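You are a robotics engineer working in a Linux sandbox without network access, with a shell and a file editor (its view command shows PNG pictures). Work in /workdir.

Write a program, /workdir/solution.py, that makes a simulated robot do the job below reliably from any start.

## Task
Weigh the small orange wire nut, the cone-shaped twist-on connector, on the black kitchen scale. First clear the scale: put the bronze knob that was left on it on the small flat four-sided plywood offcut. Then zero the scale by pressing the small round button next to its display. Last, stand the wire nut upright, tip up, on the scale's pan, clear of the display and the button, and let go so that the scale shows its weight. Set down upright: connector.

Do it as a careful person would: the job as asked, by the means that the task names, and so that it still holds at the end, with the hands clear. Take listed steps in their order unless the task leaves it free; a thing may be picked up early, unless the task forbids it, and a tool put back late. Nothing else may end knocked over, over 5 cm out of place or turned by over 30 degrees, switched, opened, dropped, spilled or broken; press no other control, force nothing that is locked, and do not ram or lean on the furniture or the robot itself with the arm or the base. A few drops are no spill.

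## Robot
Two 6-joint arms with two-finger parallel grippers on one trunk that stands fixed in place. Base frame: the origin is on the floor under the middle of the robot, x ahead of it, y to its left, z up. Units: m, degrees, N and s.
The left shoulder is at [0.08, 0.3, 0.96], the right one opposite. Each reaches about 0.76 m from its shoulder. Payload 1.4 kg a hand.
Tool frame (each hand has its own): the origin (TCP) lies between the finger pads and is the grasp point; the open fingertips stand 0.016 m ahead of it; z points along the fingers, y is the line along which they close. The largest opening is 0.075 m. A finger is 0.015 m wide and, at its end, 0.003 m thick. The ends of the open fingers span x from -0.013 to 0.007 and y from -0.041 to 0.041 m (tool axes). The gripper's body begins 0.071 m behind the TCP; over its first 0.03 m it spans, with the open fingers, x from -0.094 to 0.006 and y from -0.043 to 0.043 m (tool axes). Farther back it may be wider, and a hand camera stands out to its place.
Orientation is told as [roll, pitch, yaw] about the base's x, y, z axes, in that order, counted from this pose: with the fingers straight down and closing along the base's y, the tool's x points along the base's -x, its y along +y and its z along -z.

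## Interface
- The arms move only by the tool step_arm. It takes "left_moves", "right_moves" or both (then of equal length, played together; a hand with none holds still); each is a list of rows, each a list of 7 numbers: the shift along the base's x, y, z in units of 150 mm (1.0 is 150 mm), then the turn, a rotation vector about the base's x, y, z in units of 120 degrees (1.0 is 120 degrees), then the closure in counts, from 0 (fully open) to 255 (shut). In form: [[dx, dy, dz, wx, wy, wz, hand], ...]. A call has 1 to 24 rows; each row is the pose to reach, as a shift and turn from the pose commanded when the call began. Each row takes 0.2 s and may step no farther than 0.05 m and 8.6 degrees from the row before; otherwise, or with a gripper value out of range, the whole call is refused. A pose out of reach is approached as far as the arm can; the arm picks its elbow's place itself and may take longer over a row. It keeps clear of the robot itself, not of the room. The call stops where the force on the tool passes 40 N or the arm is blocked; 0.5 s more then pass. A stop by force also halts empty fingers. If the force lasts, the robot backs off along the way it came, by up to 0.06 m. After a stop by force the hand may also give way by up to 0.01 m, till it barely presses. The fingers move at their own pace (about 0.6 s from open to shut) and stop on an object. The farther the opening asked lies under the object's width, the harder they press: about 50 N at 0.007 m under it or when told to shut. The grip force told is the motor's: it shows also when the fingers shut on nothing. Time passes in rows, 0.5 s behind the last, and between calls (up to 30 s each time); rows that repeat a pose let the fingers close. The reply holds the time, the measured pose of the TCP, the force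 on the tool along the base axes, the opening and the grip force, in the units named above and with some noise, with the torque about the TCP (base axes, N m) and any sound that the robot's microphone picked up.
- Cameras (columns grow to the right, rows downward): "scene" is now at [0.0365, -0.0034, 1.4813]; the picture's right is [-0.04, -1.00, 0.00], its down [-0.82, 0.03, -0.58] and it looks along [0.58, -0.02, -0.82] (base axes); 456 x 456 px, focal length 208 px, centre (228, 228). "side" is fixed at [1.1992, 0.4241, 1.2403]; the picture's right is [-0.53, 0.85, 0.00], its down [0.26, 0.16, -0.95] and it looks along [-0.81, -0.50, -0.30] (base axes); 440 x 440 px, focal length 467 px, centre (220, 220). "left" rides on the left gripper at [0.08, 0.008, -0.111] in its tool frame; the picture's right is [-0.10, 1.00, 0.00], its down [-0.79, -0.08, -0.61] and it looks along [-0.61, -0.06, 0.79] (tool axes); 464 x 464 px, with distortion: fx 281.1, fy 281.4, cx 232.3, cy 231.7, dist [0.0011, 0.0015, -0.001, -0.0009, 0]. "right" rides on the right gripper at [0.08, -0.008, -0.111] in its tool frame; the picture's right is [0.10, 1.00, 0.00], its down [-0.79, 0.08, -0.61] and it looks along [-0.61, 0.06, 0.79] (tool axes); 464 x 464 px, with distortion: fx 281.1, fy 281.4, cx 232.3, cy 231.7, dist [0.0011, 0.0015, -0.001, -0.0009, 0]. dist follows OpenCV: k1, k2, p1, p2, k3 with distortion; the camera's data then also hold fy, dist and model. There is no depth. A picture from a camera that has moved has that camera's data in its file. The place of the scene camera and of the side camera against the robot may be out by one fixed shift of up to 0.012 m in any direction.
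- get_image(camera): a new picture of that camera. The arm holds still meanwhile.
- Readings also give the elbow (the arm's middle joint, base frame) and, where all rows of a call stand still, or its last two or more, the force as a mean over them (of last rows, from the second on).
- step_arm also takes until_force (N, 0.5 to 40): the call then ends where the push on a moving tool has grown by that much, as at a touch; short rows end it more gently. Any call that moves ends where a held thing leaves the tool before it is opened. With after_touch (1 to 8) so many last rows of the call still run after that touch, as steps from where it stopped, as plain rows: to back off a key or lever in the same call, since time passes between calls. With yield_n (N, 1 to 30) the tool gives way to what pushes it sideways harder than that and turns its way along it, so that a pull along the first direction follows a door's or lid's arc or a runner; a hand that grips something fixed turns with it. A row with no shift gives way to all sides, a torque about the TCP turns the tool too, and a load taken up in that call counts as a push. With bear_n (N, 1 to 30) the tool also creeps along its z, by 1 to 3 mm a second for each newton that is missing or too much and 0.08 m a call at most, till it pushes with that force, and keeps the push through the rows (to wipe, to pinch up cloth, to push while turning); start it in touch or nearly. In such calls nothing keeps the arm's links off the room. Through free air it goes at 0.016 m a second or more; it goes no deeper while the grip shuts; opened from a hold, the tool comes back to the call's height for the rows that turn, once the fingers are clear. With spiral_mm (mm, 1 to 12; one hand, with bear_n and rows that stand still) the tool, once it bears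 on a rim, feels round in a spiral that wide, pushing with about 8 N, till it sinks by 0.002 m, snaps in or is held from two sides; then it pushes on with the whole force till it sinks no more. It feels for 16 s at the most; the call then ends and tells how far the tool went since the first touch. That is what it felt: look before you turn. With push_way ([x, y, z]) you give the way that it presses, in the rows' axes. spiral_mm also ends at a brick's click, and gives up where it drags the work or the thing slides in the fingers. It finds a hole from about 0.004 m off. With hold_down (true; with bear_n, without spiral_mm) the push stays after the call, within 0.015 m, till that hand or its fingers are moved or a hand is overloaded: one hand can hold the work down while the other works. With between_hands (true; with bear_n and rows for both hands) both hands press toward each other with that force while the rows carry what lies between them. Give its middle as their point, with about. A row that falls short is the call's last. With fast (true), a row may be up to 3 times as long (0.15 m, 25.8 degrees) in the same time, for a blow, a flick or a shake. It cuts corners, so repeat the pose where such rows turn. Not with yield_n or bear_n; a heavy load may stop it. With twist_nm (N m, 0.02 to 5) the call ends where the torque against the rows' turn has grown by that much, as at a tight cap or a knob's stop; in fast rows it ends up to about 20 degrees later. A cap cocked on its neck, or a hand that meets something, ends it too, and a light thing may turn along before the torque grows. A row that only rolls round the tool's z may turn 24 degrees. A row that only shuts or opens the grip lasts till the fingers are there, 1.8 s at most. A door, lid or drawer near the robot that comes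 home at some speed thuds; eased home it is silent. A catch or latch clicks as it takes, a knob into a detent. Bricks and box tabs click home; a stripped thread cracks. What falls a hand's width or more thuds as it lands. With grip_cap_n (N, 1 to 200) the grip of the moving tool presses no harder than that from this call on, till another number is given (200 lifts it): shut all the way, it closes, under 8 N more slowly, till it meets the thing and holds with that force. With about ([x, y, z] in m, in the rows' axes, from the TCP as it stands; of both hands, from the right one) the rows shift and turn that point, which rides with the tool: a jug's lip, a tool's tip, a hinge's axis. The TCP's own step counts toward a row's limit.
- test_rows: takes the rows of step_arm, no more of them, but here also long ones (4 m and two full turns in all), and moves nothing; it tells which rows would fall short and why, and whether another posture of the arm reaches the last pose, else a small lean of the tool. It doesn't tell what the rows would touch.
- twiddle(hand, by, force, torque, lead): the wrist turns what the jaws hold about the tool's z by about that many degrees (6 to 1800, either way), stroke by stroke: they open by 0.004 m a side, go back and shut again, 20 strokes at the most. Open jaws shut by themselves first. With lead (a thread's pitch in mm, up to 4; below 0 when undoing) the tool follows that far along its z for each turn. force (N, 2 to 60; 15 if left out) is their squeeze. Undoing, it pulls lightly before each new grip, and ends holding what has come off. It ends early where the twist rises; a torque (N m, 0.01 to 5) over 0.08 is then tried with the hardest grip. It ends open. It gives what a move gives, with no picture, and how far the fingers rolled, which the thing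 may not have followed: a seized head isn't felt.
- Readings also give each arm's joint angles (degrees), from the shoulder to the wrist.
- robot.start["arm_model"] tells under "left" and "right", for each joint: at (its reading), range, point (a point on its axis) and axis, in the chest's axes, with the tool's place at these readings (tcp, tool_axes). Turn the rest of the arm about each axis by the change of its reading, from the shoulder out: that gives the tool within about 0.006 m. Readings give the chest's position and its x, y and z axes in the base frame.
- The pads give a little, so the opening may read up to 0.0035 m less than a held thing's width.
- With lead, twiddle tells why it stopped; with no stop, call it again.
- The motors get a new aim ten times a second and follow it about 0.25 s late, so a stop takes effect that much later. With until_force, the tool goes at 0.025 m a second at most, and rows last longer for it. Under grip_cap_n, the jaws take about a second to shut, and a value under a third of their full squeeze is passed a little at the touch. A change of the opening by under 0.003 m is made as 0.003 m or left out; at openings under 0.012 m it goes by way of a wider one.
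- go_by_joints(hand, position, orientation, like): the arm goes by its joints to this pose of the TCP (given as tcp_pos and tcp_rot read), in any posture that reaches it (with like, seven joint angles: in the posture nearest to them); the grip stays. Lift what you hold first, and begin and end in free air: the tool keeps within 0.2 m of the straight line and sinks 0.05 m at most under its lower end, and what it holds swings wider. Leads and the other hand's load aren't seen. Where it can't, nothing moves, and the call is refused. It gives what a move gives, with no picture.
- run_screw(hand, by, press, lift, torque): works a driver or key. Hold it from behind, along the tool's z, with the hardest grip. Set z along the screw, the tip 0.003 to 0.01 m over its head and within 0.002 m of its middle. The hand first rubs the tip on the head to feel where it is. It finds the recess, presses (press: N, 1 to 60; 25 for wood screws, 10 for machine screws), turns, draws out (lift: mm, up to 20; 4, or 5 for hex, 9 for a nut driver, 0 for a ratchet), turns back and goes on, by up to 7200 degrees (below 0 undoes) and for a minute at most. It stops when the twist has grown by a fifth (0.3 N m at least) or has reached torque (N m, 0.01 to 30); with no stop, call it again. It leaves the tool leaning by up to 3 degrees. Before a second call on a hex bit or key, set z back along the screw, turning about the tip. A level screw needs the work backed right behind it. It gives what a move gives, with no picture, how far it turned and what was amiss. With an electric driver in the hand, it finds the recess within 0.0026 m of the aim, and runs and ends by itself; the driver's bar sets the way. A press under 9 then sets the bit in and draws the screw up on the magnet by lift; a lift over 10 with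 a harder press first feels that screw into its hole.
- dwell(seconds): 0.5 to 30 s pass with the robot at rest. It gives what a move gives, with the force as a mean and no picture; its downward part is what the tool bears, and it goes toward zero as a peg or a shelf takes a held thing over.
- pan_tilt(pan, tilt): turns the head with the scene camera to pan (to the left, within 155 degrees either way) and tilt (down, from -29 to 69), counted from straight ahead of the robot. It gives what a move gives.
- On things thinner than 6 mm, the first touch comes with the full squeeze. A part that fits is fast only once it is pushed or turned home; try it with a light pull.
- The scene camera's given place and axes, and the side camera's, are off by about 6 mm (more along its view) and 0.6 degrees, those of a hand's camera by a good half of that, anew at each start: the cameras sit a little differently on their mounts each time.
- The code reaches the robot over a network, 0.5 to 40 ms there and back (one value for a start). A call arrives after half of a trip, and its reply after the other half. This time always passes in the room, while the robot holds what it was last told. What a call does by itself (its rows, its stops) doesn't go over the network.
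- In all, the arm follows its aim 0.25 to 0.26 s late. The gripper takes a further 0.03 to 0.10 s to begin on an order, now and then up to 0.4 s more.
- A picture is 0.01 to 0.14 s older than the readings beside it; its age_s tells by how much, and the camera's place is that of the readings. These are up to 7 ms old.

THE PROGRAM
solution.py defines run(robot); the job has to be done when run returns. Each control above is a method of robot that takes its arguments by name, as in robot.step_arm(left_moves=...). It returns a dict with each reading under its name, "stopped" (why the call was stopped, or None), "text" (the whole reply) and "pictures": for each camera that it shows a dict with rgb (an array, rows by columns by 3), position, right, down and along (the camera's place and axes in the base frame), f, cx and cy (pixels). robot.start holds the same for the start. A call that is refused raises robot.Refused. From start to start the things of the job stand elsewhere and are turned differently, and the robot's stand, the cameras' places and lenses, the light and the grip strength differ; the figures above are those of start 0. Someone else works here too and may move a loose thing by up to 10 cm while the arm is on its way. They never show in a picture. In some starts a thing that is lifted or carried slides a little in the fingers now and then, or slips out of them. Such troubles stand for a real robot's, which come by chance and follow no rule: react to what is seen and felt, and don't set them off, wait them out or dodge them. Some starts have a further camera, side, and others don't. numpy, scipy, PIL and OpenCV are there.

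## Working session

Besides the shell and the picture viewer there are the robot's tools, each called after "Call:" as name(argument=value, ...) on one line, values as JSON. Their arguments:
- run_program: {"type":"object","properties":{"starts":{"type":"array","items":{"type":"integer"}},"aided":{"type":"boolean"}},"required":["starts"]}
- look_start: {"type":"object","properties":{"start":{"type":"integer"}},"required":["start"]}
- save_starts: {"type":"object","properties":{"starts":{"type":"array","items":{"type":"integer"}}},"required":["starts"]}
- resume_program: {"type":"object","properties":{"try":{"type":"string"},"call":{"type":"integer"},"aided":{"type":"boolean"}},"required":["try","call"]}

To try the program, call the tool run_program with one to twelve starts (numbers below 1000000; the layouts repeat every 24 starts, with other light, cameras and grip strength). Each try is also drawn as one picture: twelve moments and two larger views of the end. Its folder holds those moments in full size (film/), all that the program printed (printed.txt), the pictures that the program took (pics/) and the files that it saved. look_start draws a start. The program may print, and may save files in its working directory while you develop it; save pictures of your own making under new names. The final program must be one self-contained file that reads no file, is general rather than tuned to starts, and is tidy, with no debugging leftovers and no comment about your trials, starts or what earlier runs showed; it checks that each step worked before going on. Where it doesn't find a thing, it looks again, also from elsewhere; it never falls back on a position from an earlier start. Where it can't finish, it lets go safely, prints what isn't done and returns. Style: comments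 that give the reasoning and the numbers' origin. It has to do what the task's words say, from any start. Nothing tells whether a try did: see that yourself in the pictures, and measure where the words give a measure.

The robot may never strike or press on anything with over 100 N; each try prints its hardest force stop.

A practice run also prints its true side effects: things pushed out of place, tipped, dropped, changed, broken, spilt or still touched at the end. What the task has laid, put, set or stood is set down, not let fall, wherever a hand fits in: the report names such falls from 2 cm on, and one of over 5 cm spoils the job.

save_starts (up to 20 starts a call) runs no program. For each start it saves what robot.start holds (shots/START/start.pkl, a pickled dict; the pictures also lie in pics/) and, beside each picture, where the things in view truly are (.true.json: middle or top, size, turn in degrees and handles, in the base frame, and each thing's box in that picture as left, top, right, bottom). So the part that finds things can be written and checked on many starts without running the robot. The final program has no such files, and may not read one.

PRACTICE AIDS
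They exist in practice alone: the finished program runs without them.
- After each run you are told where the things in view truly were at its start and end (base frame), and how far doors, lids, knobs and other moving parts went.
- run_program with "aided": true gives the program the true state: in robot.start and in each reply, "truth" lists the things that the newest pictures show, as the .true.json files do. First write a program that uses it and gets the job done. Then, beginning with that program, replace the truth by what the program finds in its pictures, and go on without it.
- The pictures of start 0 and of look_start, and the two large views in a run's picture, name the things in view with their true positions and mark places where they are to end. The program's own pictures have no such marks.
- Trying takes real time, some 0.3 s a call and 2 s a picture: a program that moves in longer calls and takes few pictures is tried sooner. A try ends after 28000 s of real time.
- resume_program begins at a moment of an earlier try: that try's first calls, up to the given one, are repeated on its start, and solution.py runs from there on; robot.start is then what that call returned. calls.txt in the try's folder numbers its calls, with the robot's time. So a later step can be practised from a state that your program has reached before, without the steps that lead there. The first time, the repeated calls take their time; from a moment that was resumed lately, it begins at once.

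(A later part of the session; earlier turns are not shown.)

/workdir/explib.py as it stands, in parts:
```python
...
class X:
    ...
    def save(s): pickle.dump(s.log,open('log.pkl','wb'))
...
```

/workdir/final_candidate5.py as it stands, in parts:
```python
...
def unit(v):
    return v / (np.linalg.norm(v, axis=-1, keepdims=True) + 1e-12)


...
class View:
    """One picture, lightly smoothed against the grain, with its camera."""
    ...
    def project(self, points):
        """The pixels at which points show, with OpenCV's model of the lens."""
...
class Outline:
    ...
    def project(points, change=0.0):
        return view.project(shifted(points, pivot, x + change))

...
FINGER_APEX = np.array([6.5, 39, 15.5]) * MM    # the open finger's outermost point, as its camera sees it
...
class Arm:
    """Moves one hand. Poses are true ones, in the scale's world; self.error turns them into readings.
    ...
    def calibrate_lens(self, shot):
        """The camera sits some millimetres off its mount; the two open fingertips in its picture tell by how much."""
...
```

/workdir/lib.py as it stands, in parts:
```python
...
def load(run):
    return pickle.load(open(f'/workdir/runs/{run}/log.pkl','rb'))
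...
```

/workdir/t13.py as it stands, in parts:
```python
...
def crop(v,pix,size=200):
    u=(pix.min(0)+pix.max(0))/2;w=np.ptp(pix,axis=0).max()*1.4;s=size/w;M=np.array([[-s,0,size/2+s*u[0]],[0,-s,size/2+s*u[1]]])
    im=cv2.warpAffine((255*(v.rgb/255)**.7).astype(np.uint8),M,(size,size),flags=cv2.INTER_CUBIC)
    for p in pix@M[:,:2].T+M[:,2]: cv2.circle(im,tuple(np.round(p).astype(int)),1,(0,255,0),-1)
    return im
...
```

Call:
run_program(starts=[1059,1060,1061,1062,1063,1064,1065,1066,1067,1068,1069,1070])

```text
start 1059: the program ran to its end; ended at 122 s after 81 calls; force stops 0; side effects: none; picture: runs/037_start1059/film.png
truly, at the start (base frame, m): bronze cabinet knob middle [0.606, 0.045, 0.911], turned -73.0 degrees; plywood offcut middle [0.653, -0.107, 0.889], turned 23.0 degrees; kitchen scale tare button middle [0.564, 0.045, 0.899], slid to -0.0 (shut 0.0, open 0.002); wire connector middle [0.731, 0.212, 0.892], turned 158.0 degrees; kitchen scale pan top [0.668, 0.1, 0.898], turned -90.0 degrees; shelf support clip middle [0.66, 0.36, 0.886], turned 90.0 degrees; kitchen scale middle [0.65, 0.1, 0.889], turned -90.0 degrees; cedar shim middle [0.71, -0.48, 0.883], turned 88.0 degrees; cedar shim middle [0.76, -0.48, 0.883], turned 93.0 degrees; first hinge screw middle [0.83, 0.216, 0.912], slid to 0.0 (shut 0.0, open 0.014)
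truly, at the end (base frame, m): bronze cabinet knob middle [0.651, -0.11, 0.911], turned -87.0 degrees; plywood offcut middle [0.653, -0.107, 0.889], turned 23.0 degrees; kitchen scale tare button middle [0.564, 0.045, 0.899], slid to -0.0 (shut 0.0, open 0.002); wire connector middle [0.669, 0.098, 0.91], turned 148.0 degrees; kitchen scale pan top [0.668, 0.1, 0.898], turned -90.0 degrees; shelf support clip middle [0.66, 0.36, 0.886], turned 90.0 degrees; vise crank handle middle [0.401, -0.78, 0.959], turned to 0.0 degrees (shut 0.0, open 2880.0); vise sliding jaw middle [0.517, -0.78, 0.96], slid to 0.0 (shut 0.0, open 0.048); cedar shim middle [0.71, -0.48, 0.883], turned 88.0 degrees; cedar shim middle [0.76, -0.48, 0.883], turned 93.0 degrees
truly, parts that move: kitchen scale tare button slides from 0 (shut) to 2 (open) mm: -0 at the start, -0 to 1.8 on the way, -0 at the end; first hinge screw slides from 0 (shut) to 14 (open) mm: 0 at the start, 0 to 0 on the way, 0 at the end; third hinge screw slides from 0 (shut) to 14 (open) mm: 0 at the start, 0 to 0 on the way, 0 at the end; vise sliding jaw slides from 0 (shut) to 48 (open) mm: 0 at the start, 0 to 0 on the way, 0 at the end; second hinge screw slides from 0 (shut) to 14 (open) mm: 0 at the start, 0 to 0 on the way, 0 at the end; vise crank handle turns from 0 (shut) to 2880 (open) degrees: 0 at the start, 0 to 0 on the way, 0 at the end

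start 1060: the program ran to its end; ended at 117 s after 73 calls; force stops 0; side effects: none; picture: runs/037_start1060/film.png
truly, at the start (base frame, m): bronze cabinet knob middle [0.622, -0.005, 0.911], turned -123.0 degrees; plywood offcut middle [0.672, -0.175, 0.889], turned 57.0 degrees; kitchen scale tare button middle [0.564, -0.055, 0.899], slid to -0.0 (shut 0.0, open 0.002); wire connector middle [0.738, 0.182, 0.892], turned 31.0 degrees; kitchen scale pan top [0.668, 0.0, 0.898], turned -90.0 degrees; shelf support clip middle [0.66, 0.26, 0.886], turned 90.0 degrees; kitchen scale middle [0.65, 0.0, 0.889], turned -90.0 degrees; cedar shim middle [0.71, -0.58, 0.883], turned 88.0 degrees; third hinge screw middle [0.83, 0.356, 0.912], slid to 0.0 (shut 0.0, open 0.014); cedar shim middle [0.76, -0.58, 0.883], turned 93.0 degrees; fourth hinge screw middle [0.83, 0.404, 0.898], slid to 0.014 (shut 0.0, open 0.014)
truly, at the end (base frame, m): bronze cabinet knob middle [0.667, -0.179, 0.911], turned -140.0 degrees; plywood offcut middle [0.672, -0.175, 0.889], turned 57.0 degrees; kitchen scale tare button middle [0.564, -0.055, 0.899], slid to -0.0 (shut 0.0, open 0.002); wire connector middle [0.654, -0.004, 0.91], turned 17.0 degrees; kitchen scale pan top [0.668, 0.0, 0.898], turned -90.0 degrees; cedar shim middle [0.71, -0.58, 0.883], turned 88.0 degrees; shelf support clip middle [0.66, 0.26, 0.886], turned 90.0 degrees; cedar shim middle [0.76, -0.58, 0.883], turned 93.0 degrees; vise crank handle middle [0.401, -0.88, 0.959], turned to 0.0 degrees (shut 0.0, open 2880.0); flat marking pencil middle [0.77, 0.632, 0.883], turned 98.0 degrees; vise sliding jaw middle [0.517, -0.88, 0.96], slid to 0.0 (shut 0.0, open 0.048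); fourth hinge screw middle [0.83, 0.404, 0.898], slid to 0.014 (shut 0.0, open 0.014); third hinge screw middle [0.83, 0.356, 0.912], slid to 0.0 (shut 0.0, open 0.014); marking awl middle [0.824, 0.61, 0.894], turned 94.0 degrees
truly, parts that move: kitchen scale tare button slides from 0 (shut) to 2 (open) mm: -0 at the start, -0 to 2 on the way, -0 at the end; third hinge screw slides from 0 (shut) to 14 (open) mm: 0 at the start, 0 to 0 on the way, 0 at the end; fourth hinge screw slides from 0 (shut) to 14 (open) mm: 14 at the start, 14 to 14 on the way, 14 at the end; vise crank handle turns from 0 (shut) to 2880 (open) degrees: 0 at the start, 0 to 0 on the way, 0 at the end; vise sliding jaw slides from 0 (shut) to 48 (open) mm: 0 at the start, 0 to 0 on the way, 0 at the end; first hinge screw slides from 0 (shut) to 14 (open) mm: 0 at the start, 0 to 0 on the way, 0 at the end; second hinge screw slides from 0 (shut) to 14 (open) mm: 0 at the start, 0 to 0 on the way, 0 at the end

start 1061: the program ran to its end; ended at 188 s after 105 calls; force stops 0; side effects: none; picture: runs/037_start1061/film.png
truly, at the start (base frame, m): bronze cabinet knob middle [0.739, 0.043, 0.911], turned 82.0 degrees; plywood offcut middle [0.516, -0.138, 0.889], turned 63.0 degrees; kitchen scale tare button middle [0.564, -0.005, 0.899], slid to -0.0 (shut 0.0, open 0.002); wire connector middle [0.724, 0.332, 0.892], turned -50.0 degrees; kitchen scale pan top [0.668, 0.05, 0.898], turned -90.0 degrees; shelf support clip middle [0.66, 0.31, 0.886], turned 90.0 degrees; kitchen scale middle [0.65, 0.05, 0.889], turned -90.0 degrees; cedar shim middle [0.71, -0.53, 0.883], turned 88.0 degrees; cedar shim middle [0.76, -0.53, 0.883], turned 93.0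 degrees; second hinge screw middle [0.83, 0.214, 0.912], slid to 0.0 (shut 0.0, open 0.014); third hinge screw middle [0.83, 0.406, 0.912], slid to 0.0 (shut 0.0, open 0.014)
truly, at the end (base frame, m): bronze cabinet knob middle [0.519, -0.138, 0.911], turned 73.0 degrees; plywood offcut middle [0.516, -0.138, 0.889], turned 63.0 degrees; kitchen scale tare button middle [0.564, -0.005, 0.899], slid to -0.0 (shut 0.0, open 0.002); wire connector middle [0.67, 0.049, 0.91], turned -74.0 degrees; kitchen scale pan top [0.668, 0.05, 0.898], turned -90.0 degrees; cedar shim middle [0.71, -0.53, 0.883], turned 88.0 degrees; shelf support clip middle [0.66, 0.31, 0.886], turned 90.0 degrees; cedar shim middle [0.76, -0.53, 0.883], turned 93.0 degrees; vise sliding jaw middle [0.517, -0.83, 0.96], slid to 0.0 (shut 0.0, open 0.048)
truly, parts that move: kitchen scale tare button slides from 0 (shut) to 2 (open) mm: -0 at the start, -0 to 2 on the way, -0 at the end; second hinge screw slides from 0 (shut) to 14 (open) mm: 0 at the start, 0 to 0 on the way, 0 at the end; third hinge screw slides from 0 (shut) to 14 (open) mm: 0 at the start, 0 to 0 on the way, 0 at the end; vise sliding jaw slides from 0 (shut) to 48 (open) mm: 0 at the start, 0 to 0 on the way, 0 at the end; first hinge screw slides from 0 (shut) to 14 (open) mm: 0 at the start, 0 to 0 on the way, 0 at the end; fourth hinge screw slides from 0 (shut) to 14 (open) mm: 14 at the start, 14 to 14 on the way, 14 at the end; first dowel slides from 0 (shut) to 16 (open) mm: 0 at the start, 0 to 0 on the way, 0 at the end

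start 1062: the program ran to its end; ended at 138 s after 82 calls; force stops 0; side effects: none; picture: runs/037_start1062/film.png
truly, at the start (base frame, m): bronze cabinet knob middle [0.596, 0.06, 0.911], turned 46.0 degrees; plywood offcut middle [0.572, -0.261, 0.889], turned -148.0 degrees; kitchen scale tare button middle [0.564, -0.055, 0.899], slid to -0.0 (shut 0.0, open 0.002); wire connector middle [0.598, 0.109, 0.892], turned -135.0 degrees; kitchen scale pan top [0.668, 0.0, 0.898], turned -90.0 degrees; kitchen scale middle [0.65, 0.0, 0.889], turned -90.0 degrees; cedar shim middle [0.71, -0.58, 0.883], turned 88.0 degrees; cedar shim middle [0.76, -0.58, 0.883], turned 93.0 degrees
truly, at the end (base frame, m): bronze cabinet knob middle [0.57, -0.259, 0.911], turned 16.0 degrees; plywood offcut middle [0.572, -0.261, 0.889], turned -148.0 degrees; kitchen scale tare button middle [0.564, -0.055, 0.899], slid to -0.0 (shut 0.0, open 0.002); wire connector middle [0.651, 0.015, 0.91], turned -140.0 degrees; kitchen scale pan top [0.668, 0.0, 0.898], turned -90.0 degrees; cedar shim middle [0.71, -0.58, 0.883], turned 88.0 degrees; cedar shim middle [0.76, -0.58, 0.883], turned 93.0 degrees; flat marking pencil middle [0.77, 0.632, 0.883], turned 98.0 degrees; vise sliding jaw middle [0.517, -0.88, 0.96], slid to 0.0 (shut 0.0, open 0.048); marking awl middle [0.824, 0.61, 0.894], turned 94.0 degrees
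truly, parts that move: kitchen scale tare button slides from 0 (shut) to 2 (open) mm: -0 at the start, -0 to 2 on the way, -0 at the end; vise crank handle turns from 0 (shut) to 2880 (open) degrees: 0 at the start, 0 to 0 on the way, 0 at the end; vise sliding jaw slides from 0 (shut) to 48 (open) mm: 0 at the start, 0 to 0 on the way, 0 at the end; first hinge screw slides from 0 (shut) to 14 (open) mm: 0 at the start, 0 to 0 on the way, 0 at the end; second hinge screw slides from 0 (shut) to 14 (open) mm: 0 at the start, 0 to 0 on the way, 0 at the end; third hinge screw slides from 0 (shut) to 14 (open) mm: 0 at the start, 0 to 0 on the way, 0 at the end

start 1063: the program ran to its end; ended at 127 s after 80 calls; force stops 0; side effects: none; picture: runs/037_start1063/film.png
truly, at the start (base frame, m): bronze cabinet knob middle [0.624, 0.064, 0.911], turned 93.0 degrees; plywood offcut middle [0.648, -0.114, 0.889], turned 140.0 degrees; kitchen scale tare button middle [0.564, -0.005, 0.899], slid to -0.0 (shut 0.0, open 0.002); wire connector middle [0.715, 0.241, 0.892], turned -62.0 degrees; kitchen scale pan top [0.668, 0.05, 0.898], turned -90.0 degrees; shelf support clip middle [0.66, 0.31, 0.886], turned 90.0 degrees; kitchen scale middle [0.65, 0.05, 0.889], turned -90.0 degrees; cedar shim middle [0.71, -0.53, 0.883], turned 88.0 degrees; cedar shim middle [0.76, -0.53, 0.883], turned 93.0 degrees; second hinge screw middle [0.83, 0.214, 0.912], slid to 0.0 (shut 0.0, open 0.014)
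truly, at the end (base frame, m): bronze cabinet knob middle [0.65, -0.112, 0.911], turned 78.0 degrees; plywood offcut middle [0.648, -0.114, 0.889], turned 140.0 degrees; kitchen scale tare button middle [0.564, -0.005, 0.899], slid to -0.0 (shut 0.0, open 0.002); wire connector middle [0.666, 0.05, 0.91], turned -79.0 degrees; kitchen scale pan top [0.668, 0.05, 0.898], turned -90.0 degrees; shelf support clip middle [0.66, 0.31, 0.886], turned 90.0 degrees; cedar shim middle [0.71, -0.53, 0.883], turned 88.0 degrees; cedar shim middle [0.76, -0.53, 0.883], turned 93.0 degrees; vise sliding jaw middle [0.517, -0.83, 0.96], slid to 0.0 (shut 0.0, open 0.048); flat marking pencil middle [0.77, 0.682, 0.883], turned 98.0 degrees
truly, parts that move: kitchen scale tare button slides from 0 (shut) to 2 (open) mm: -0 at the start, -0 to 2 on the way, -0 at the end; second hinge screw slides from 0 (shut) to 14 (open) mm: 0 at the start, 0 to 0 on the way, 0 at the end; vise crank handle turns from 0 (shut) to 2880 (open) degrees: 0 at the start, 0 to 0 on the way, 0 at the end; vise sliding jaw slides from 0 (shut) to 48 (open) mm: 0 at the start, 0 to 0 on the way, 0 at the end; first hinge screw slides from 0 (shut) to 14 (open) mm: 0 at the start, 0 to 0 on the way, 0 at the end; third hinge screw slides from 0 (shut) to 14 (open) mm: 0 at the start, 0 to 0 on the way, 0 at the end; fourth hinge screw slides from 0 (shut) to 14 (open) mm: 14 at the start, 14 to 14 on the way, 14 at the end

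start 1064: the program ran to its end; ended at 326 s after 182 calls; force stops 0; side effects: none; picture: runs/037_start1064/film.png
truly, at the start (base frame, m): bronze cabinet knob middle [0.617, 0.04, 0.911], turned -113.0 degrees; plywood offcut middle [0.604, -0.146, 0.889], turned -142.0 degrees; kitchen scale tare button middle [0.564, -0.005, 0.899], slid to -0.0 (shut 0.0, open 0.002); wire connector middle [0.712, 0.249, 0.892], turned 63.0 degrees; kitchen scale pan top [0.668, 0.05, 0.898], turned -90.0 degrees; shelf support clip middle [0.66, 0.31, 0.886], turned 90.0 degrees; kitchen scale middle [0.65, 0.05, 0.889], turned -90.0 degrees; cedar shim middle [0.71, -0.53, 0.883], turned 88.0 degrees; cedar shim middle [0.76, -0.53, 0.883], turned 93.0 degrees; second hinge screw middle [0.83, 0.214, 0.912], slid to 0.0 (shut 0.0, open 0.014)
truly, at the end (base frame, m): bronze cabinet knob middle [0.604, -0.145, 0.911], turned -131.0 degrees; plywood offcut middle [0.604, -0.146, 0.889], turned -142.0 degrees; kitchen scale tare button middle [0.564, -0.005, 0.899], slid to -0.0 (shut 0.0, open 0.002); wire connector middle [0.653, 0.05, 0.91], turned 44.0 degrees; kitchen scale pan top [0.668, 0.05, 0.898], turned -90.0 degrees; cedar shim middle [0.71, -0.53, 0.883], turned 88.0 degrees; shelf support clip middle [0.66, 0.31, 0.886], turned 90.0 degrees; cedar shim middle [0.76, -0.53, 0.883], turned 93.0 degrees; vise sliding jaw middle [0.517, -0.83, 0.96], slid to 0.0 (shut 0.0, open 0.048); flat marking pencil middle [0.77, 0.682, 0.883], turned 98.0 degrees
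truly, parts that move: kitchen scale tare button slides from 0 (shut) to 2 (open) mm: -0 at the start, -0 to 2 on the way, -0 at the end; second hinge screw slides from 0 (shut) to 14 (open) mm: 0 at the start, 0 to 0 on the way, 0 at the end; vise sliding jaw slides from 0 (shut) to 48 (open) mm: 0 at the start, 0 to 0 on the way, 0 at the end; first hinge screw slides from 0 (shut) to 14 (open) mm: 0 at the start, 0 to 0 on the way, 0 at the end; third hinge screw slides from 0 (shut) to 14 (open) mm: 0 at the start, 0 to 0 on the way, 0 at the end; fourth hinge screw slides from 0 (shut) to 14 (open) mm: 14 at the start, 14 to 14 on the way, 14 at the end
Trying to put the knob on the offcut: the right arm was stopped: stopped in row 7 (right hand): the held thing left the tool; the commanded pose is now the measured one.
Trying to put the knob on the offcut: the knob is no longer where it was seen.
Trying to put the knob on the offcut: the fingers have got no proper hold of the knob.
Trying to put the knob on the offcut: the fingers have got no proper hold of the knob.

start 1065: the program ran to its end; ended at 133 s after 82 calls; force stops 0; side effects: none; picture: runs/037_start1065/film.png
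truly, at the start (base frame, m): bronze cabinet knob middle [0.618, 0.059, 0.911], turned -141.0 degrees; plywood offcut middle [0.577, -0.156, 0.889], turned -112.0 degrees; kitchen scale tare button middle [0.564, -0.005, 0.899], slid to -0.0 (shut 0.0, open 0.002); wire connector middle [0.698, 0.226, 0.892], turned -20.0 degrees; kitchen scale pan top [0.668, 0.05, 0.898], turned -90.0 degrees; shelf support clip middle [0.66, 0.31, 0.886], turned 90.0 degrees; kitchen scale middle [0.65, 0.05, 0.889], turned -90.0 degrees; cedar shim middle [0.71, -0.53, 0.883], turned 88.0 degrees; cedar shim middle [0.76, -0.53, 0.883], turned 93.0 degrees
truly, at the end (base frame, m): bronze cabinet knob middle [0.577, -0.154, 0.911], turned -158.0 degrees; plywood offcut middle [0.577, -0.156, 0.889], turned -112.0 degrees; kitchen scale tare button middle [0.564, -0.005, 0.899], slid to -0.0 (shut 0.0, open 0.002); wire connector middle [0.654, 0.048, 0.91], turned -37.0 degrees; kitchen scale pan top [0.668, 0.05, 0.898], turned -90.0 degrees; shelf support clip middle [0.66, 0.31, 0.886], turned 90.0 degrees; cedar shim middle [0.71, -0.53, 0.883], turned 88.0 degrees; vise crank handle middle [0.401, -0.83, 0.959], turned to 0.0 degrees (shut 0.0, open 2880.0); cedar shim middle [0.76, -0.53, 0.883], turned 93.0 degrees; vise sliding jaw middle [0.517, -0.83, 0.96], slid to 0.0 (shut 0.0, open 0.048); flat marking pencil middle [0.77, 0.682, 0.883], turned 98.0 degrees
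truly, parts that move: kitchen scale tare button slides from 0 (shut) to 2 (open) mm: -0 at the start, -0 to 2 on the way, -0 at the end; vise crank handle turns from 0 (shut) to 2880 (open) degrees: 0 at the start, 0 to 0 on the way, 0 at the end; first hinge screw slides from 0 (shut) to 14 (open) mm: 0 at the start, 0 to 0 on the way, 0 at the end; second hinge screw slides from 0 (shut) to 14 (open) mm: 0 at the start, 0 to 0 on the way, 0 at the end; third hinge screw slides from 0 (shut) to 14 (open) mm: 0 at the start, 0 to 0 on the way, 0 at the end; fourth hinge screw slides from 0 (shut) to 14 (open) mm: 14 at the start, 14 to 14 on the way, 14 at the end; vise sliding jaw slides from 0 (shut) to 48 (open) mm: 0 at the start, 0 to 0 on the way, 0 at the end

start 1066: the program ran to its end; ended at 118 s after 73 calls; force stops 0; side effects: none; picture: runs/037_start1066/film.png
truly, at the start (base frame, m): bronze cabinet knob middle [0.631, 0.012, 0.911], turned -54.0 degrees; plywood offcut middle [0.694, -0.235, 0.889], turned -95.0 degrees; kitchen scale tare button middle [0.564, -0.055, 0.899], slid to -0.0 (shut 0.0, open 0.002); wire connector middle [0.643, 0.171, 0.892], turned -42.0 degrees; kitchen scale pan top [0.668, 0.0, 0.898], turned -90.0 degrees; shelf support clip middle [0.66, 0.26, 0.886], turned 90.0 degrees; kitchen scale middle [0.65, 0.0, 0.889], turned -90.0 degrees; cedar shim middle [0.71, -0.58, 0.883], turned 88.0 degrees; cedar shim middle [0.76, -0.58, 0.883], turned 93.0 degrees
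truly, at the end (base frame, m): bronze cabinet knob middle [0.691, -0.235, 0.911], turned -77.0 degrees; plywood offcut middle [0.694, -0.235, 0.889], turned -95.0 degrees; kitchen scale tare button middle [0.564, -0.055, 0.899], slid to -0.0 (shut 0.0, open 0.002); wire connector middle [0.639, 0.012, 0.91], turned -56.0 degrees; kitchen scale pan top [0.668, 0.0, 0.898], turned -90.0 degrees; cedar shim middle [0.71, -0.58, 0.883], turned 88.0 degrees; shelf support clip middle [0.66, 0.26, 0.886], turned 90.0 degrees; cedar shim middle [0.76, -0.58, 0.883], turned 93.0 degrees; vise crank handle middle [0.401, -0.88, 0.959], turned to 0.0 degrees (shut 0.0, open 2880.0); vise sliding jaw middle [0.517, -0.88, 0.96], slid to 0.0 (shut 0.0, open 0.048); flat marking pencil middle [0.77, 0.632, 0.883], turned 98.0 degrees
truly, parts that move: kitchen scale tare button slides from 0 (shut) to 2 (open) mm: -0 at the start, -0 to 2 on the way, -0 at the end; vise crank handle turns from 0 (shut) to 2880 (open) degrees: 0 at the start, 0 to 0 on the way, 0 at the end; vise sliding jaw slides from 0 (shut) to 48 (open) mm: 0 at the start, 0 to 0 on the way, 0 at the end; first hinge screw slides from 0 (shut) to 14 (open) mm: 0 at the start, 0 to 0 on the way, 0 at the end; second hinge screw slides from 0 (shut) to 14 (open) mm: 0 at the start, 0 to 0 on the way, 0 at the end; third hinge screw slides from 0 (shut) to 14 (open) mm: 0 at the start, 0 to 0 on the way, 0 at the end; fourth hinge screw slides from 0 (shut) to 14 (open) mm: 14 at the start, 14 to 14 on the way, 14 at the end

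start 1067: the program ran to its end; ended at 179 s after 102 calls; force stops 0; side effects: none; picture: runs/037_start1067/film.png
truly, at the start (base frame, m): bronze cabinet knob middle [0.682, 0.068, 0.911], turned -20.0 degrees; plywood offcut middle [0.644, -0.237, 0.889], turned -53.0 degrees; kitchen scale tare button middle [0.564, -0.055, 0.899], slid to -0.0 (shut 0.0, open 0.002); wire connector middle [0.648, 0.13, 0.892], turned 77.0 degrees; kitchen scale pan top [0.668, 0.0, 0.898], turned -90.0 degrees; kitchen scale middle [0.65, 0.0, 0.889], turned -90.0 degrees; cedar shim middle [0.71, -0.58, 0.883], turned 88.0 degrees; cedar shim middle [0.76, -0.58, 0.883], turned 93.0 degrees
truly, at the end (base frame, m): bronze cabinet knob middle [0.642, -0.239, 0.911], turned -44.0 degrees; plywood offcut middle [0.644, -0.237, 0.889], turned -53.0 degrees; kitchen scale tare button middle [0.564, -0.055, 0.899], slid to -0.0 (shut 0.0, open 0.002); wire connector middle [0.637, 0.015, 0.91], turned 67.0 degrees; kitchen scale pan top [0.668, 0.0, 0.898], turned -90.0 degrees; cedar shim middle [0.71, -0.58, 0.883], turned 88.0 degrees; cedar shim middle [0.76, -0.58, 0.883], turned 93.0 degrees; vise sliding jaw middle [0.517, -0.88, 0.96], slid to 0.0 (shut 0.0, open 0.048); flat marking pencil middle [0.77, 0.632, 0.883], turned 98.0 degrees
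truly, parts that move: kitchen scale tare button slides from 0 (shut) to 2 (open) mm: -0 at the start, -0 to 2 on the way, -0 at the end; vise crank handle turns from 0 (shut) to 2880 (open) degrees: 0 at the start, 0 to 0 on the way, 0 at the end; vise sliding jaw slides from 0 (shut) to 48 (open) mm: 0 at the start, 0 to 0 on the way, 0 at the end; first hinge screw slides from 0 (shut) to 14 (open) mm: 0 at the start, 0 to 0 on the way, 0 at the end; second hinge screw slides from 0 (shut) to 14 (open) mm: 0 at the start, 0 to 0 on the way, 0 at the end; third hinge screw slides from 0 (shut) to 14 (open) mm: 0 at the start, 0 to 0 on the way, 0 at the end

start 1068: the program ran to its end; ended at 123 s after 77 calls; force stops 0; side effects: none; picture: runs/037_start1068/film.png
truly, at the start (base frame, m): bronze cabinet knob middle [0.619, -0.004, 0.911], turned -25.0 degrees; plywood offcut middle [0.598, -0.257, 0.889], turned 96.0 degrees; kitchen scale tare button middle [0.564, -0.005, 0.899], slid to -0.0 (shut 0.0, open 0.002); wire connector middle [0.614, 0.156, 0.892], turned 95.0 degrees; kitchen scale pan top [0.668, 0.05, 0.898], turned -90.0 degrees; shelf support clip middle [0.66, 0.31, 0.886], turned 90.0 degrees; kitchen scale middle [0.65, 0.05, 0.889], turned -90.0 degrees; cedar shim middle [0.71, -0.53, 0.883], turned 88.0 degrees; cedar shim middle [0.76, -0.53, 0.883], turned 93.0 degrees; second hinge screw middle [0.83, 0.214, 0.912], slid to 0.0 (shut 0.0, open 0.014)
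truly, at the end (base frame, m): bronze cabinet knob middle [0.599, -0.259, 0.911], turned -48.0 degrees; plywood offcut middle [0.598, -0.257, 0.889], turned 97.0 degrees; kitchen scale tare button middle [0.564, -0.005, 0.899], slid to -0.0 (shut 0.0, open 0.002); wire connector middle [0.651, 0.064, 0.91], turned 88.0 degrees; kitchen scale pan top [0.668, 0.05, 0.898], turned -90.0 degrees; shelf support clip middle [0.66, 0.31, 0.886], turned 90.0 degrees; cedar shim middle [0.71, -0.53, 0.883], turned 88.0 degrees; cedar shim middle [0.76, -0.53, 0.883], turned 93.0 degrees; vise crank handle middle [0.401, -0.83, 0.959], turned to 0.0 degrees (shut 0.0, open 2880.0); vise sliding jaw middle [0.517, -0.83, 0.96], slid to 0.0 (shut 0.0, open 0.048); flat marking pencil middle [0.77, 0.682, 0.883], turned 98.0 degrees
truly, parts that move: kitchen scale tare button slides from 0 (shut) to 2 (open) mm: -0 at the start, -0 to 2 on the way, -0 at the end; second hinge screw slides from 0 (shut) to 14 (open) mm: 0 at the start, 0 to 0 on the way, 0 at the end; fourth hinge screw slides from 0 (shut) to 14 (open) mm: 14 at the start, 14 to 14 on the way, 14 at the end; vise crank handle turns from 0 (shut) to 2880 (open) degrees: 0 at the start, 0 to 0 on the way, 0 at the end; vise sliding jaw slides from 0 (shut) to 48 (open) mm: 0 at the start, 0 to 0 on the way, 0 at the end; first hinge screw slides from 0 (shut) to 14 (open) mm: 0 at the start, 0 to 0 on the way, 0 at the end; third hinge screw slides from 0 (shut) to 14 (open) mm: 0 at the start, 0 to 0 on the way, 0 at the end

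start 1069: the program ran to its end; ended at 116 s after 73 calls; force stops 0; side effects: none; picture: runs/037_start1069/film.png
truly, at the start (base frame, m): bronze cabinet knob middle [0.678, -0.037, 0.911], turned -140.0 degrees; plywood offcut middle [0.682, -0.168, 0.889], turned -113.0 degrees; kitchen scale tare button middle [0.564, -0.055, 0.899], slid to -0.0 (shut 0.0, open 0.002); wire connector middle [0.645, 0.222, 0.892], turned -173.0 degrees; kitchen scale pan top [0.668, 0.0, 0.898], turned -90.0 degrees; shelf support clip middle [0.66, 0.26, 0.886], turned 90.0 degrees; kitchen scale middle [0.65, 0.0, 0.889], turned -90.0 degrees; cedar shim middle [0.71, -0.58, 0.883], turned 88.0 degrees; cedar shim middle [0.76, -0.58, 0.883], turned 93.0 degrees
truly, at the end (base frame, m): bronze cabinet knob middle [0.682, -0.167, 0.911], turned -150.0 degrees; plywood offcut middle [0.682, -0.168, 0.889], turned -113.0 degrees; kitchen scale tare button middle [0.564, -0.055, 0.899], slid to -0.0 (shut 0.0, open 0.002); wire connector middle [0.635, -0.003, 0.91], turned 170.0 degrees; kitchen scale pan top [0.668, 0.0, 0.898], turned -90.0 degrees; cedar shim middle [0.71, -0.58, 0.883], turned 88.0 degrees; shelf support clip middle [0.66, 0.26, 0.886], turned 90.0 degrees; cedar shim middle [0.76, -0.58, 0.883], turned 93.0 degrees; vise crank handle middle [0.401, -0.88, 0.959], turned to 0.0 degrees (shut 0.0, open 2880.0); flat marking pencil middle [0.77, 0.632, 0.883], turned 98.0 degrees; vise sliding jaw middle [0.517, -0.88, 0.96], slid to 0.0 (shut 0.0, open 0.048)
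truly, parts that move: kitchen scale tare button slides from 0 (shut) to 2 (open) mm: -0 at the start, -0 to 2 on the way, -0 at the end; vise crank handle turns from 0 (shut) to 2880 (open) degrees: 0 at the start, 0 to 0 on the way, 0 at the end; vise sliding jaw slides from 0 (shut) to 48 (open) mm: 0 at the start, 0 to 0 on the way, 0 at the end; first hinge screw slides from 0 (shut) to 14 (open) mm: 0 at the start, 0 to 0 on the way, 0 at the end; second hinge screw slides from 0 (shut) to 14 (open) mm: 0 at the start, 0 to 0 on the way, 0 at the end; third hinge screw slides from 0 (shut) to 14 (open) mm: 0 at the start, 0 to 0 on the way, 0 at the end; fourth hinge screw slides from 0 (shut) to 14 (open) mm: 14 at the start, 14 to 14 on the way, 14 at the end

start 1070: the program ran to its end; ended at 133 s after 81 calls; force stops 0; side effects: none; picture: runs/037_start1070/film.png
truly, at the start (base frame, m): bronze cabinet knob middle [0.656, -0.038, 0.911], turned -155.0 degrees; plywood offcut middle [0.571, -0.35, 0.889], turned -160.0 degrees; kitchen scale tare button middle [0.564, -0.105, 0.899], slid to -0.0 (shut 0.0, open 0.002); wire connector middle [0.722, 0.247, 0.892], turned 108.0 degrees; kitchen scale pan top [0.668, -0.05, 0.898], turned -90.0 degrees; shelf support clip middle [0.66, 0.21, 0.886], turned 90.0 degrees; kitchen scale middle [0.65, -0.05, 0.889], turned -90.0 degrees; cedar shim middle [0.71, -0.63, 0.883], turned 88.0 degrees
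truly, at the end (base frame, m): bronze cabinet knob middle [0.567, -0.348, 0.911], turned 178.0 degrees; plywood offcut middle [0.571, -0.35, 0.889], turned -160.0 degrees; kitchen scale tare button middle [0.564, -0.105, 0.899], slid to -0.0 (shut 0.0, open 0.002); wire connector middle [0.639, -0.037, 0.91], turned 83.0 degrees; kitchen scale pan top [0.668, -0.05, 0.898], turned -90.0 degrees; cedar shim middle [0.71, -0.63, 0.883], turned 88.0 degrees; shelf support clip middle [0.66, 0.21, 0.886], turned 90.0 degrees; flat marking pencil middle [0.77, 0.582, 0.883], turned 98.0 degrees; cedar shim middle [0.76, -0.63, 0.883], turned 93.0 degrees; marking awl middle [0.824, 0.56, 0.894], turned 94.0 degrees
truly, parts that move: kitchen scale tare button slides from 0 (shut) to 2 (open) mm: -0 at the start, -0 to 2 on the way, -0 at the end; first hinge screw slides from 0 (shut) to 14 (open) mm: 0 at the start, 0 to 0 on the way, 0 at the end; second hinge screw slides from 0 (shut) to 14 (open) mm: 0 at the start, 0 to 0 on the way, 0 at the end; third hinge screw slides from 0 (shut) to 14 (open) mm: 0 at the start, 0 to 0 on the way, 0 at the end; first dowel slides from 0 (shut) to 16 (open) mm: 0 at the start, 0 to 0 on the way, 0 at the end; fourth hinge screw slides from 0 (shut) to 14 (open) mm: 14 at the start, 14 to 14 on the way, 14 at the end
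```

```bash
cd /workdir && python3 - <<'E'
import glob
from PIL import Image, ImageDraw
fs=sorted(glob.glob('runs/037_start1064/pics/*_right.png'))[1:]
ims=[]
for f in fs[:42]:
    im=Image.open(f).convert('RGB').rotate(180).crop((72,140,392,415)).resize((220,189)); ImageDraw.Draw(im).text((2,2),f.split('/')[-1],fill=(255,255,0)); ims.append(im)
m=Image.new('RGB',(220*7,189*((len(ims)+6)//7)))
for i,im in enumerate(ims): m.paste(im,(220*(i%7),189*(i//7)))
m.save('v/m.png'); print(len(fs))
E
ls runs/037_start1064/pics | grep scene.png; awk '$4=="get_image"{printf "%s ", $1}' runs/037_start1064/calls.txt
```

```text
42
000_scene.png
007_scene.png
039_scene.png
058_scene.png
113_scene.png
138_scene.png
6 8 10 12 15 17 19 21 25 32 34 36 38 41 43 47 49 51 53 56 60 63 69 72 74 77 79 82 84 91 93 95 97 100 102 104 106 113 115 117 119 122 124 126 128 132 134 143 145 148 150 159 161 164 166 168 171 173 181 
```

View /workdir/v/m.png

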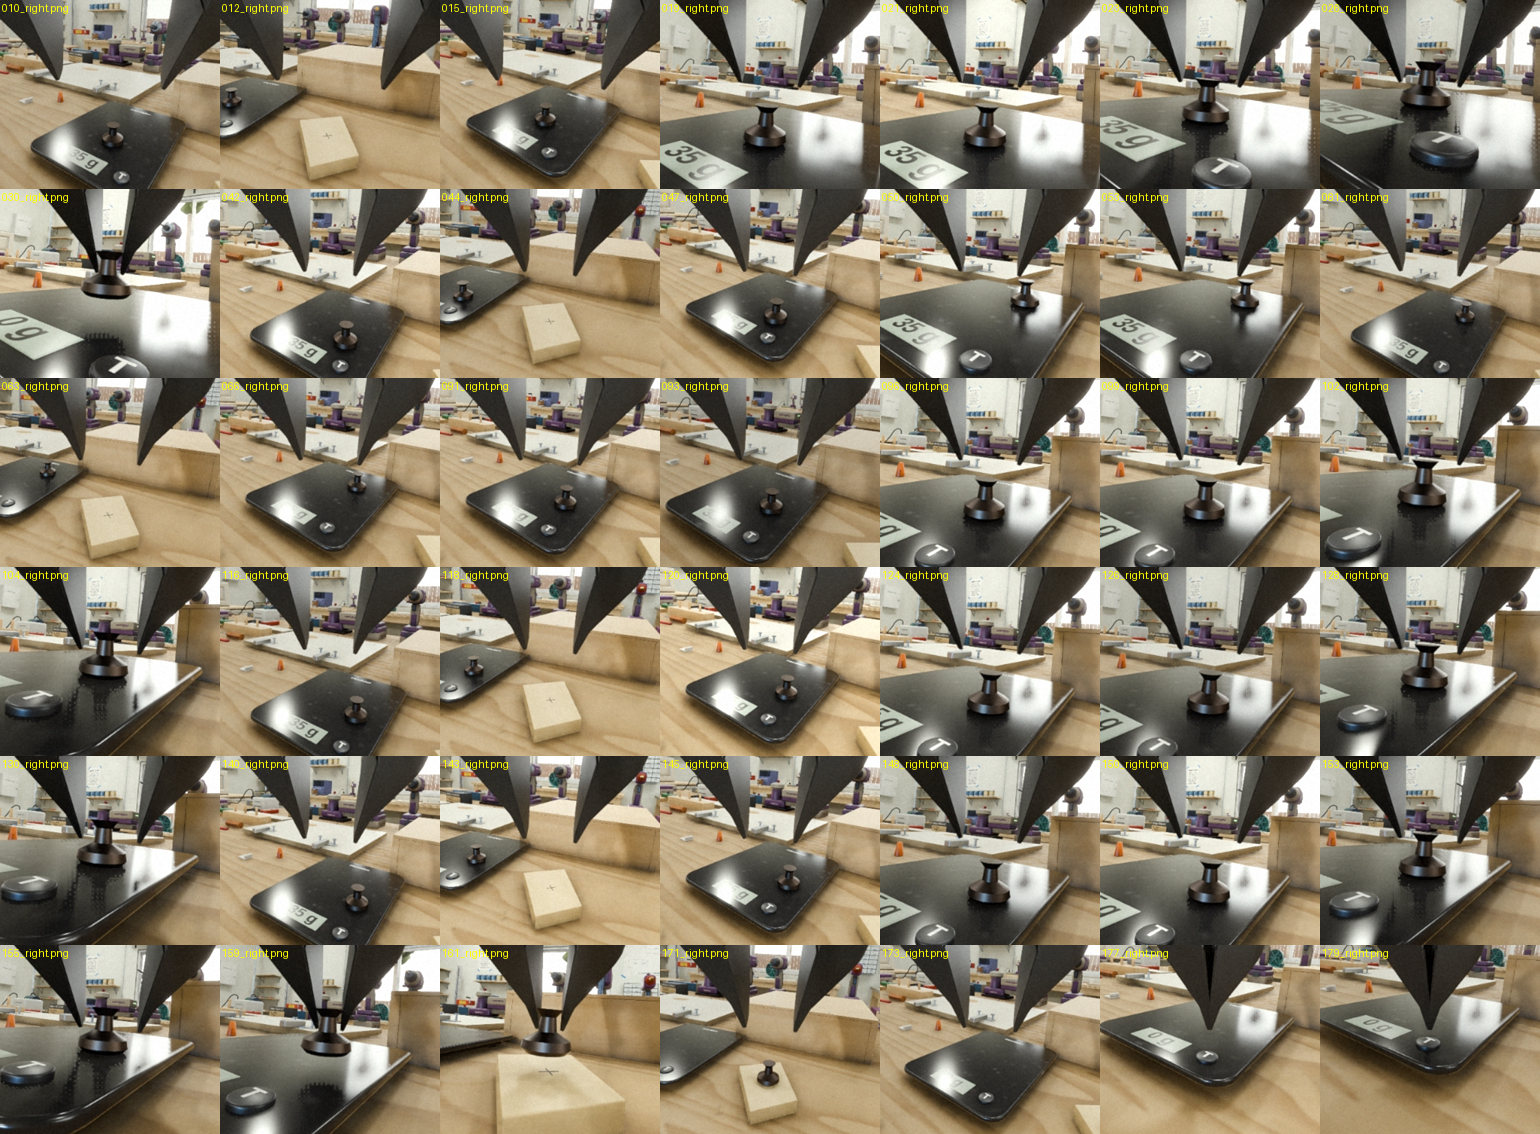

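```bash
cd /workdir && sed -n 82,90p runs/037_start1064/calls.txt; cat > solution.py <<'E'
def run(robot):
    print(robot.start["text"][:900])
    r = robot.get_image(camera="right")
    r = robot.dwell(seconds=2)
    print("later", r["right_finger_gap"], r["right_finger_force"])
    robot.get_image(camera="right")
E
```

```text
82 160.9 s get_image
83 162.4 s step_arm
84 162.4 s get_image
85 164.7 s step_arm
86 166.0 s step_arm
87 167.9 s step_arm
88 169.8 s step_arm
89 174.8 s step_arm
90 175.9 s pan_tilt
```

Call:
resume_program(try="037_start1064", call=85)

```text
start 1064: the program ran to its end; ended at 167 s after 3 calls; force stops 0; side effects: bronze cabinet knob is still touched; picture: runs/038_start1064/film.png
truly, at the start (base frame, m): bronze cabinet knob middle [0.617, 0.04, 0.911], turned -113.0 degrees; plywood offcut middle [0.604, -0.146, 0.889], turned -142.0 degrees; kitchen scale tare button middle [0.564, -0.005, 0.899], slid to -0.0 (shut 0.0, open 0.002); wire connector middle [0.712, 0.249, 0.892], turned 63.0 degrees; kitchen scale pan top [0.668, 0.05, 0.898], turned -90.0 degrees; shelf support clip middle [0.66, 0.31, 0.886], turned 90.0 degrees; kitchen scale middle [0.65, 0.05, 0.889], turned -90.0 degrees; cedar shim middle [0.71, -0.53, 0.883], turned 88.0 degrees; cedar shim middle [0.76, -0.53, 0.883], turned 93.0 degrees; second hinge screw middle [0.83, 0.214, 0.912], slid to 0.0 (shut 0.0, open 0.014)
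truly, at the end (base frame, m): bronze cabinet knob middle [0.623, 0.006, 0.911], turned -119.0 degrees; plywood offcut middle [0.604, -0.146, 0.889], turned -142.0 degrees; kitchen scale tare button middle [0.564, -0.005, 0.899], slid to -0.0 (shut 0.0, open 0.002); wire connector middle [0.712, 0.249, 0.892], turned 63.0 degrees; kitchen scale pan top [0.668, 0.05, 0.898], turned -90.0 degrees; kitchen scale middle [0.65, 0.05, 0.889], turned -90.0 degrees; first hinge screw middle [0.83, 0.166, 0.912], slid to 0.0 (shut 0.0, open 0.014); second hinge screw middle [0.83, 0.214, 0.912], slid to 0.0 (shut 0.0, open 0.014); shelf support clip middle [0.66, 0.31, 0.886], turned 90.0 degrees; upturned drawer box middle [0.92, -0.15, 0.925], turned 90.0 degrees; third hinge screw middle [0.83, 0.406, 0.912], slid to 0.0 (shut 0.0, open 0.014); door being fitted middle [0.93, 0.31, 0.897], turned 90.0 degrees; flat marking pencil middle [0.77, 0.682, 0.883], turned 98.0 degrees
truly, parts that move: kitchen scale tare button slides from 0 (shut) to 2 (open) mm: -0 at the start, -0 to -0 on the way, -0 at the end; second hinge screw slides from 0 (shut) to 14 (open) mm: 0 at the start, 0 to 0 on the way, 0 at the end; first hinge screw slides from 0 (shut) to 14 (open) mm: 0 at the start, 0 to 0 on the way, 0 at the end; third hinge screw slides from 0 (shut) to 14 (open) mm: 0 at the start, 0 to 0 on the way, 0 at the end
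t: 164.7
left_tcp_pos: [0.4369, 0.4661, 1.0453]
left_tcp_rot: [-1.9, -24.7, 30.1]
left_contact_force: [-1.1, -0.9, -0.4]
left_mean force: [-1.54, -0.86, -0.82]
left_torque: [0.0, -0.02, -0.01]
left_finger_gap: 0.0
left_finger_force: 5.9
left_joint angles: [-24.1, 19.8, 0.0, 67.0, 68.4, 90.6, 5.4]
left_elbow: [0.16, 0.3448, 1.2079]
right_tcp_pos: [0.6455, 0.0084, 0.9194]
right_tcp_rot: [-2.7, -51.6, 33.0]
right_contact_force: [-12.1, -6.4, -2.1]
right_mean force: [-3.71, -1.71, -0.52]
right_torque: [0.0, -0.13, -0.02]
right_finger_gap: 0.0
right_finger_force: 39.1
right_joint angles: [27.7, 60.0, 0.0, 41.2, 27.2, 88.6, -3.3]
right_elbow: [0.28, -0.1851, 1.0919]
right joints allow a turn about the tool's z of: [120.0, -110.0]
chest position: [0.0, -0.0002, 0.9599]
chest axes: [[1.0, 0.0, 0.0], [0.0, 1.0, 0.0], [0.0, 0.0, 1.0]]
head pan, tilt: [-8.0, 42.1]
later 0.0 38.7
```

```bash
cd /workdir && cp final_candidate5.py solution.py && md5sum solution.py && python3 - <<'E'
import glob
from PIL import Image
fs=['runs/037_start1064/pics/104_right.png']+sorted(glob.glob('runs/038_start1064/pics/*_right.png'))[-2:]
print(fs)
m=Image.new('RGB',(1320,440))
for i,f in enumerate(fs): m.paste(Image.open(f).convert('RGB').rotate(180).crop((150,170,310,330)).resize((440,440),Image.LANCZOS).point(lambda v:255*(v/255)**.7),(440*i,0))
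m.save('v/m.png')
E
```

```text
c12bd5dca5fc09e796b7e1b954183637  solution.py
['runs/037_start1064/pics/104_right.png', 'runs/038_start1064/pics/107_right.png', 'runs/038_start1064/pics/110_right.png']
```

View /workdir/v/m.png

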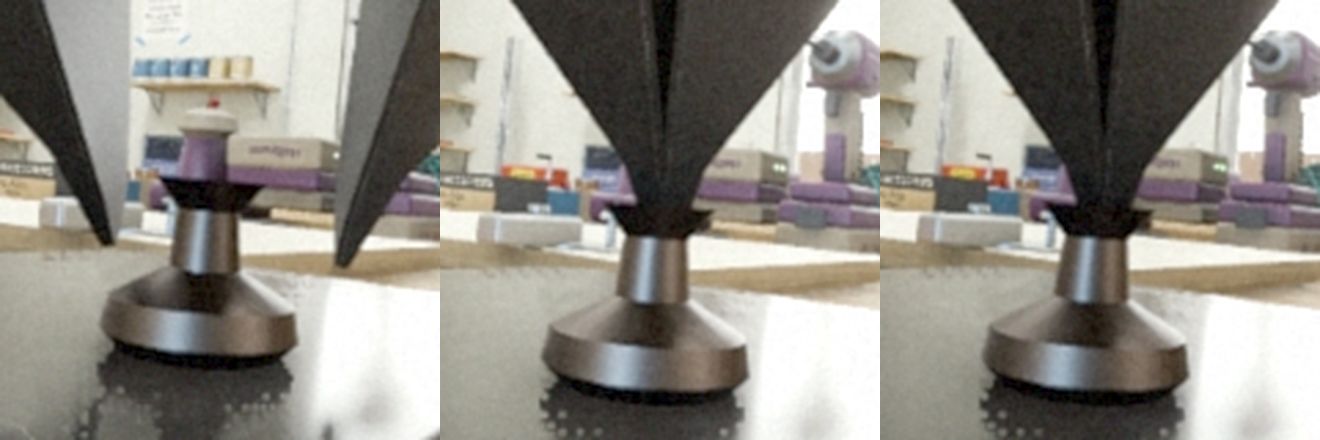

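```bash
cd /workdir && md5sum solution.py final_candidate5.py && cat > t52.py <<'E'
import sys, pickle, glob, json, numpy as np, cv2
from PIL import Image
exec(open('final_candidate5.py').read())
np.set_printoptions(suppress=True,precision=1,linewidth=200)
class R: start=pickle.load(open(sorted(glob.glob('shots/*/start.pkl'))[0],'rb'))
def shot(f):
    s=json.load(open(f[:-4]+'.json')); s['rgb']=np.array(Image.open(f).convert('RGB')); return s
ims=[]; D=[]
for d in sorted(glob.glob('runs/03[347]_start*')):
    row=[]
    for side in ('right','left'):
        a=Arm(R,side); s=shot(f'{d}/pics/000_{side}.png'); a.calibrate_lens(s)
        dl=(a.lens_true-a.lens)*1e3; sight=unit(FINGER_APEX*[1,0,1]-a.lens*[1,0,1]); row+= [dl, round(dl@sight,1)]; D.append(dl@sight)
        if d.endswith(('1064','1032','1063')):
            v=View(s); v.eye,v.axes=a.lens_true,a.lens_axes
            for sg in (1,-1):
                u=v.project(FINGER_APEX*[1,sg,1]); S=6; M=np.array([[S,0,110-S*u[0]],[0,S,110-S*u[1]]]); im=cv2.warpAffine(s['rgb'],M,(220,300),flags=cv2.INTER_CUBIC)
                cv2.circle(im,(110,110),2,(255,0,0),-1); cv2.putText(im,d[-4:]+side,(2,14),0,.5,(255,255,0)); ims.append(im)
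    print(d[5:],*row)
print(np.mean(D),np.std(D))
cv2.imwrite('v/m.png',np.vstack([np.hstack(ims[i:i+4]) for i in range(0,len(ims),4)])[...,::-1])
E
python3 t52.py
```

```text
c12bd5dca5fc09e796b7e1b954183637  solution.py
c12bd5dca5fc09e796b7e1b954183637  final_candidate5.py
033_start1032 [-0.3 -0.1  6.4] 5.7 [-3.8 -2.2  0.7] 2.5
033_start1036 [-0.7  0.2  4.5] 4.3 [ 7.   3.2 -3.9] -6.9
033_start1037 [-4.5 -0.9 -0.4] 1.9 [-1.9 -1.1  4. ] 4.4
033_start1038 [ 2.9 -1.3 -0.3] -1.7 [0.8 3.5 1.3] 0.8
033_start1039 [-0.7 -0.4  3.7] 3.6 [ 5.   2.5 -5.3] -7.1
033_start1040 [-0.4 -1.3  1.4] 1.4 [-3.6  2.1  2.2] 3.7
033_start1041 [-1.9  3.   5.8] 6.0 [-1.3 -1.6  2.2] 2.5
033_start1042 [-0.9  3.3  5. ] 4.8 [ 5.9 -3.1 -5.2] -7.5
033_start1043 [ 4.2  1.3 -0.5] -2.6 [3.5 2.4 0.4] -1.4
033_start1044 [ 4.7 -1.7 -6.1] -7.6 [-1.8  4.4  1.8] 2.5
033_start1045 [-5.6  5.3  6.8] 8.7 [ 2.6  0.6 -2.7] -3.6
033_start1046 [-1.1  0.4  2.5] 2.7 [-4.5 -1.4  0.2] 2.5
034_start1047 [0.2 1.2 1.3] 1.0 [ 1.3 -4.6 -3.4] -3.6
034_start1048 [-0.4  1.1 -1.2] -0.8 [ 0.5 -2.  -1.6] -1.6
034_start1049 [-5.  -2.7  0.7] 3.1 [ 1.8 -0.7 -2.6] -3.1
034_start1050 [-1.3 -0.4  2.1] 2.5 [ 4.5 -2.8 -1.4] -3.5
034_start1051 [-1.2  1.8  1.2] 1.6 [-0.8  1.   1.7] 1.9
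034_start1052 [-0.2  0.8  1.6] 1.4 [ 1.9  4.4 -2.5] -3.1
034_start1053 [ 6.3 -1.2 -5.5] -7.9 [ 6.  -2.5 -8.7] -10.5
034_start1054 [ 1.7  1.1 -6.3] -6.3 [-2.4 -1.3 -1.7] -0.3
034_start1055 [-0.1  3.7  5.6] 4.8 [-1.9 -3.   3.9] 4.4
034_start1056 [0.9 2.4 1.5] 0.8 [0.9 1.2 1.2] 0.6
034_start1057 [0.  1.6 0.6] 0.5 [1.8 1.2 0.3] -0.6
034_start1058 [-0.2 -0.4  3.3] 2.9 [ 0.6 -3.6 -5. ] -4.6
037_start1059 [ 3.2 -0.8 -0.3] -1.9 [ 1.  -0.4  1.3] 0.6
037_start1060 [-1.8  5.8  1.5] 2.2 [ 3.5 -1.4 -7. ] -7.8
037_start1061 [ 2.8  0.1 -2.3] -3.4 [ 0.8 -0.6 -0.4] -0.8
037_start1062 [ 2.6  1.9 -1. ] -2.2 [-0.7  0.1 -1. ] -0.5
037_start1063 [-0.   2.2  5.8] 5.0 [-2.7 -0.9 -1.3] 0.3
037_start1064 [-5.8 -1.4 13.3] 14.4 [ 0.3  0.5 -4.3] -3.9
037_start1065 [-3.1 -1.9  1.7] 3.0 [-4.2 -0.8  6.7] 7.9
037_start1066 [-0.  -0.3 -1.7] -1.5 [-2.4 -2.7  0.8] 1.9
037_start1067 [-1.1 -1.5  0.2] 0.7 [-0.9  1.  -4.7] -3.6
037_start1068 [-0.2  1.8 -1.8] -1.4 [-1.4 -1.9  2.9] 3.2
037_start1069 [1.5 1.4 4. ] 2.7 [-1.6 -0.5  2.3] 2.8
037_start1070 [ 1.4 -1.8 -0.1] -0.8 [-0.5 -1.5  5.8] 5.2
0.2964832932386309 4.316965474955409
```

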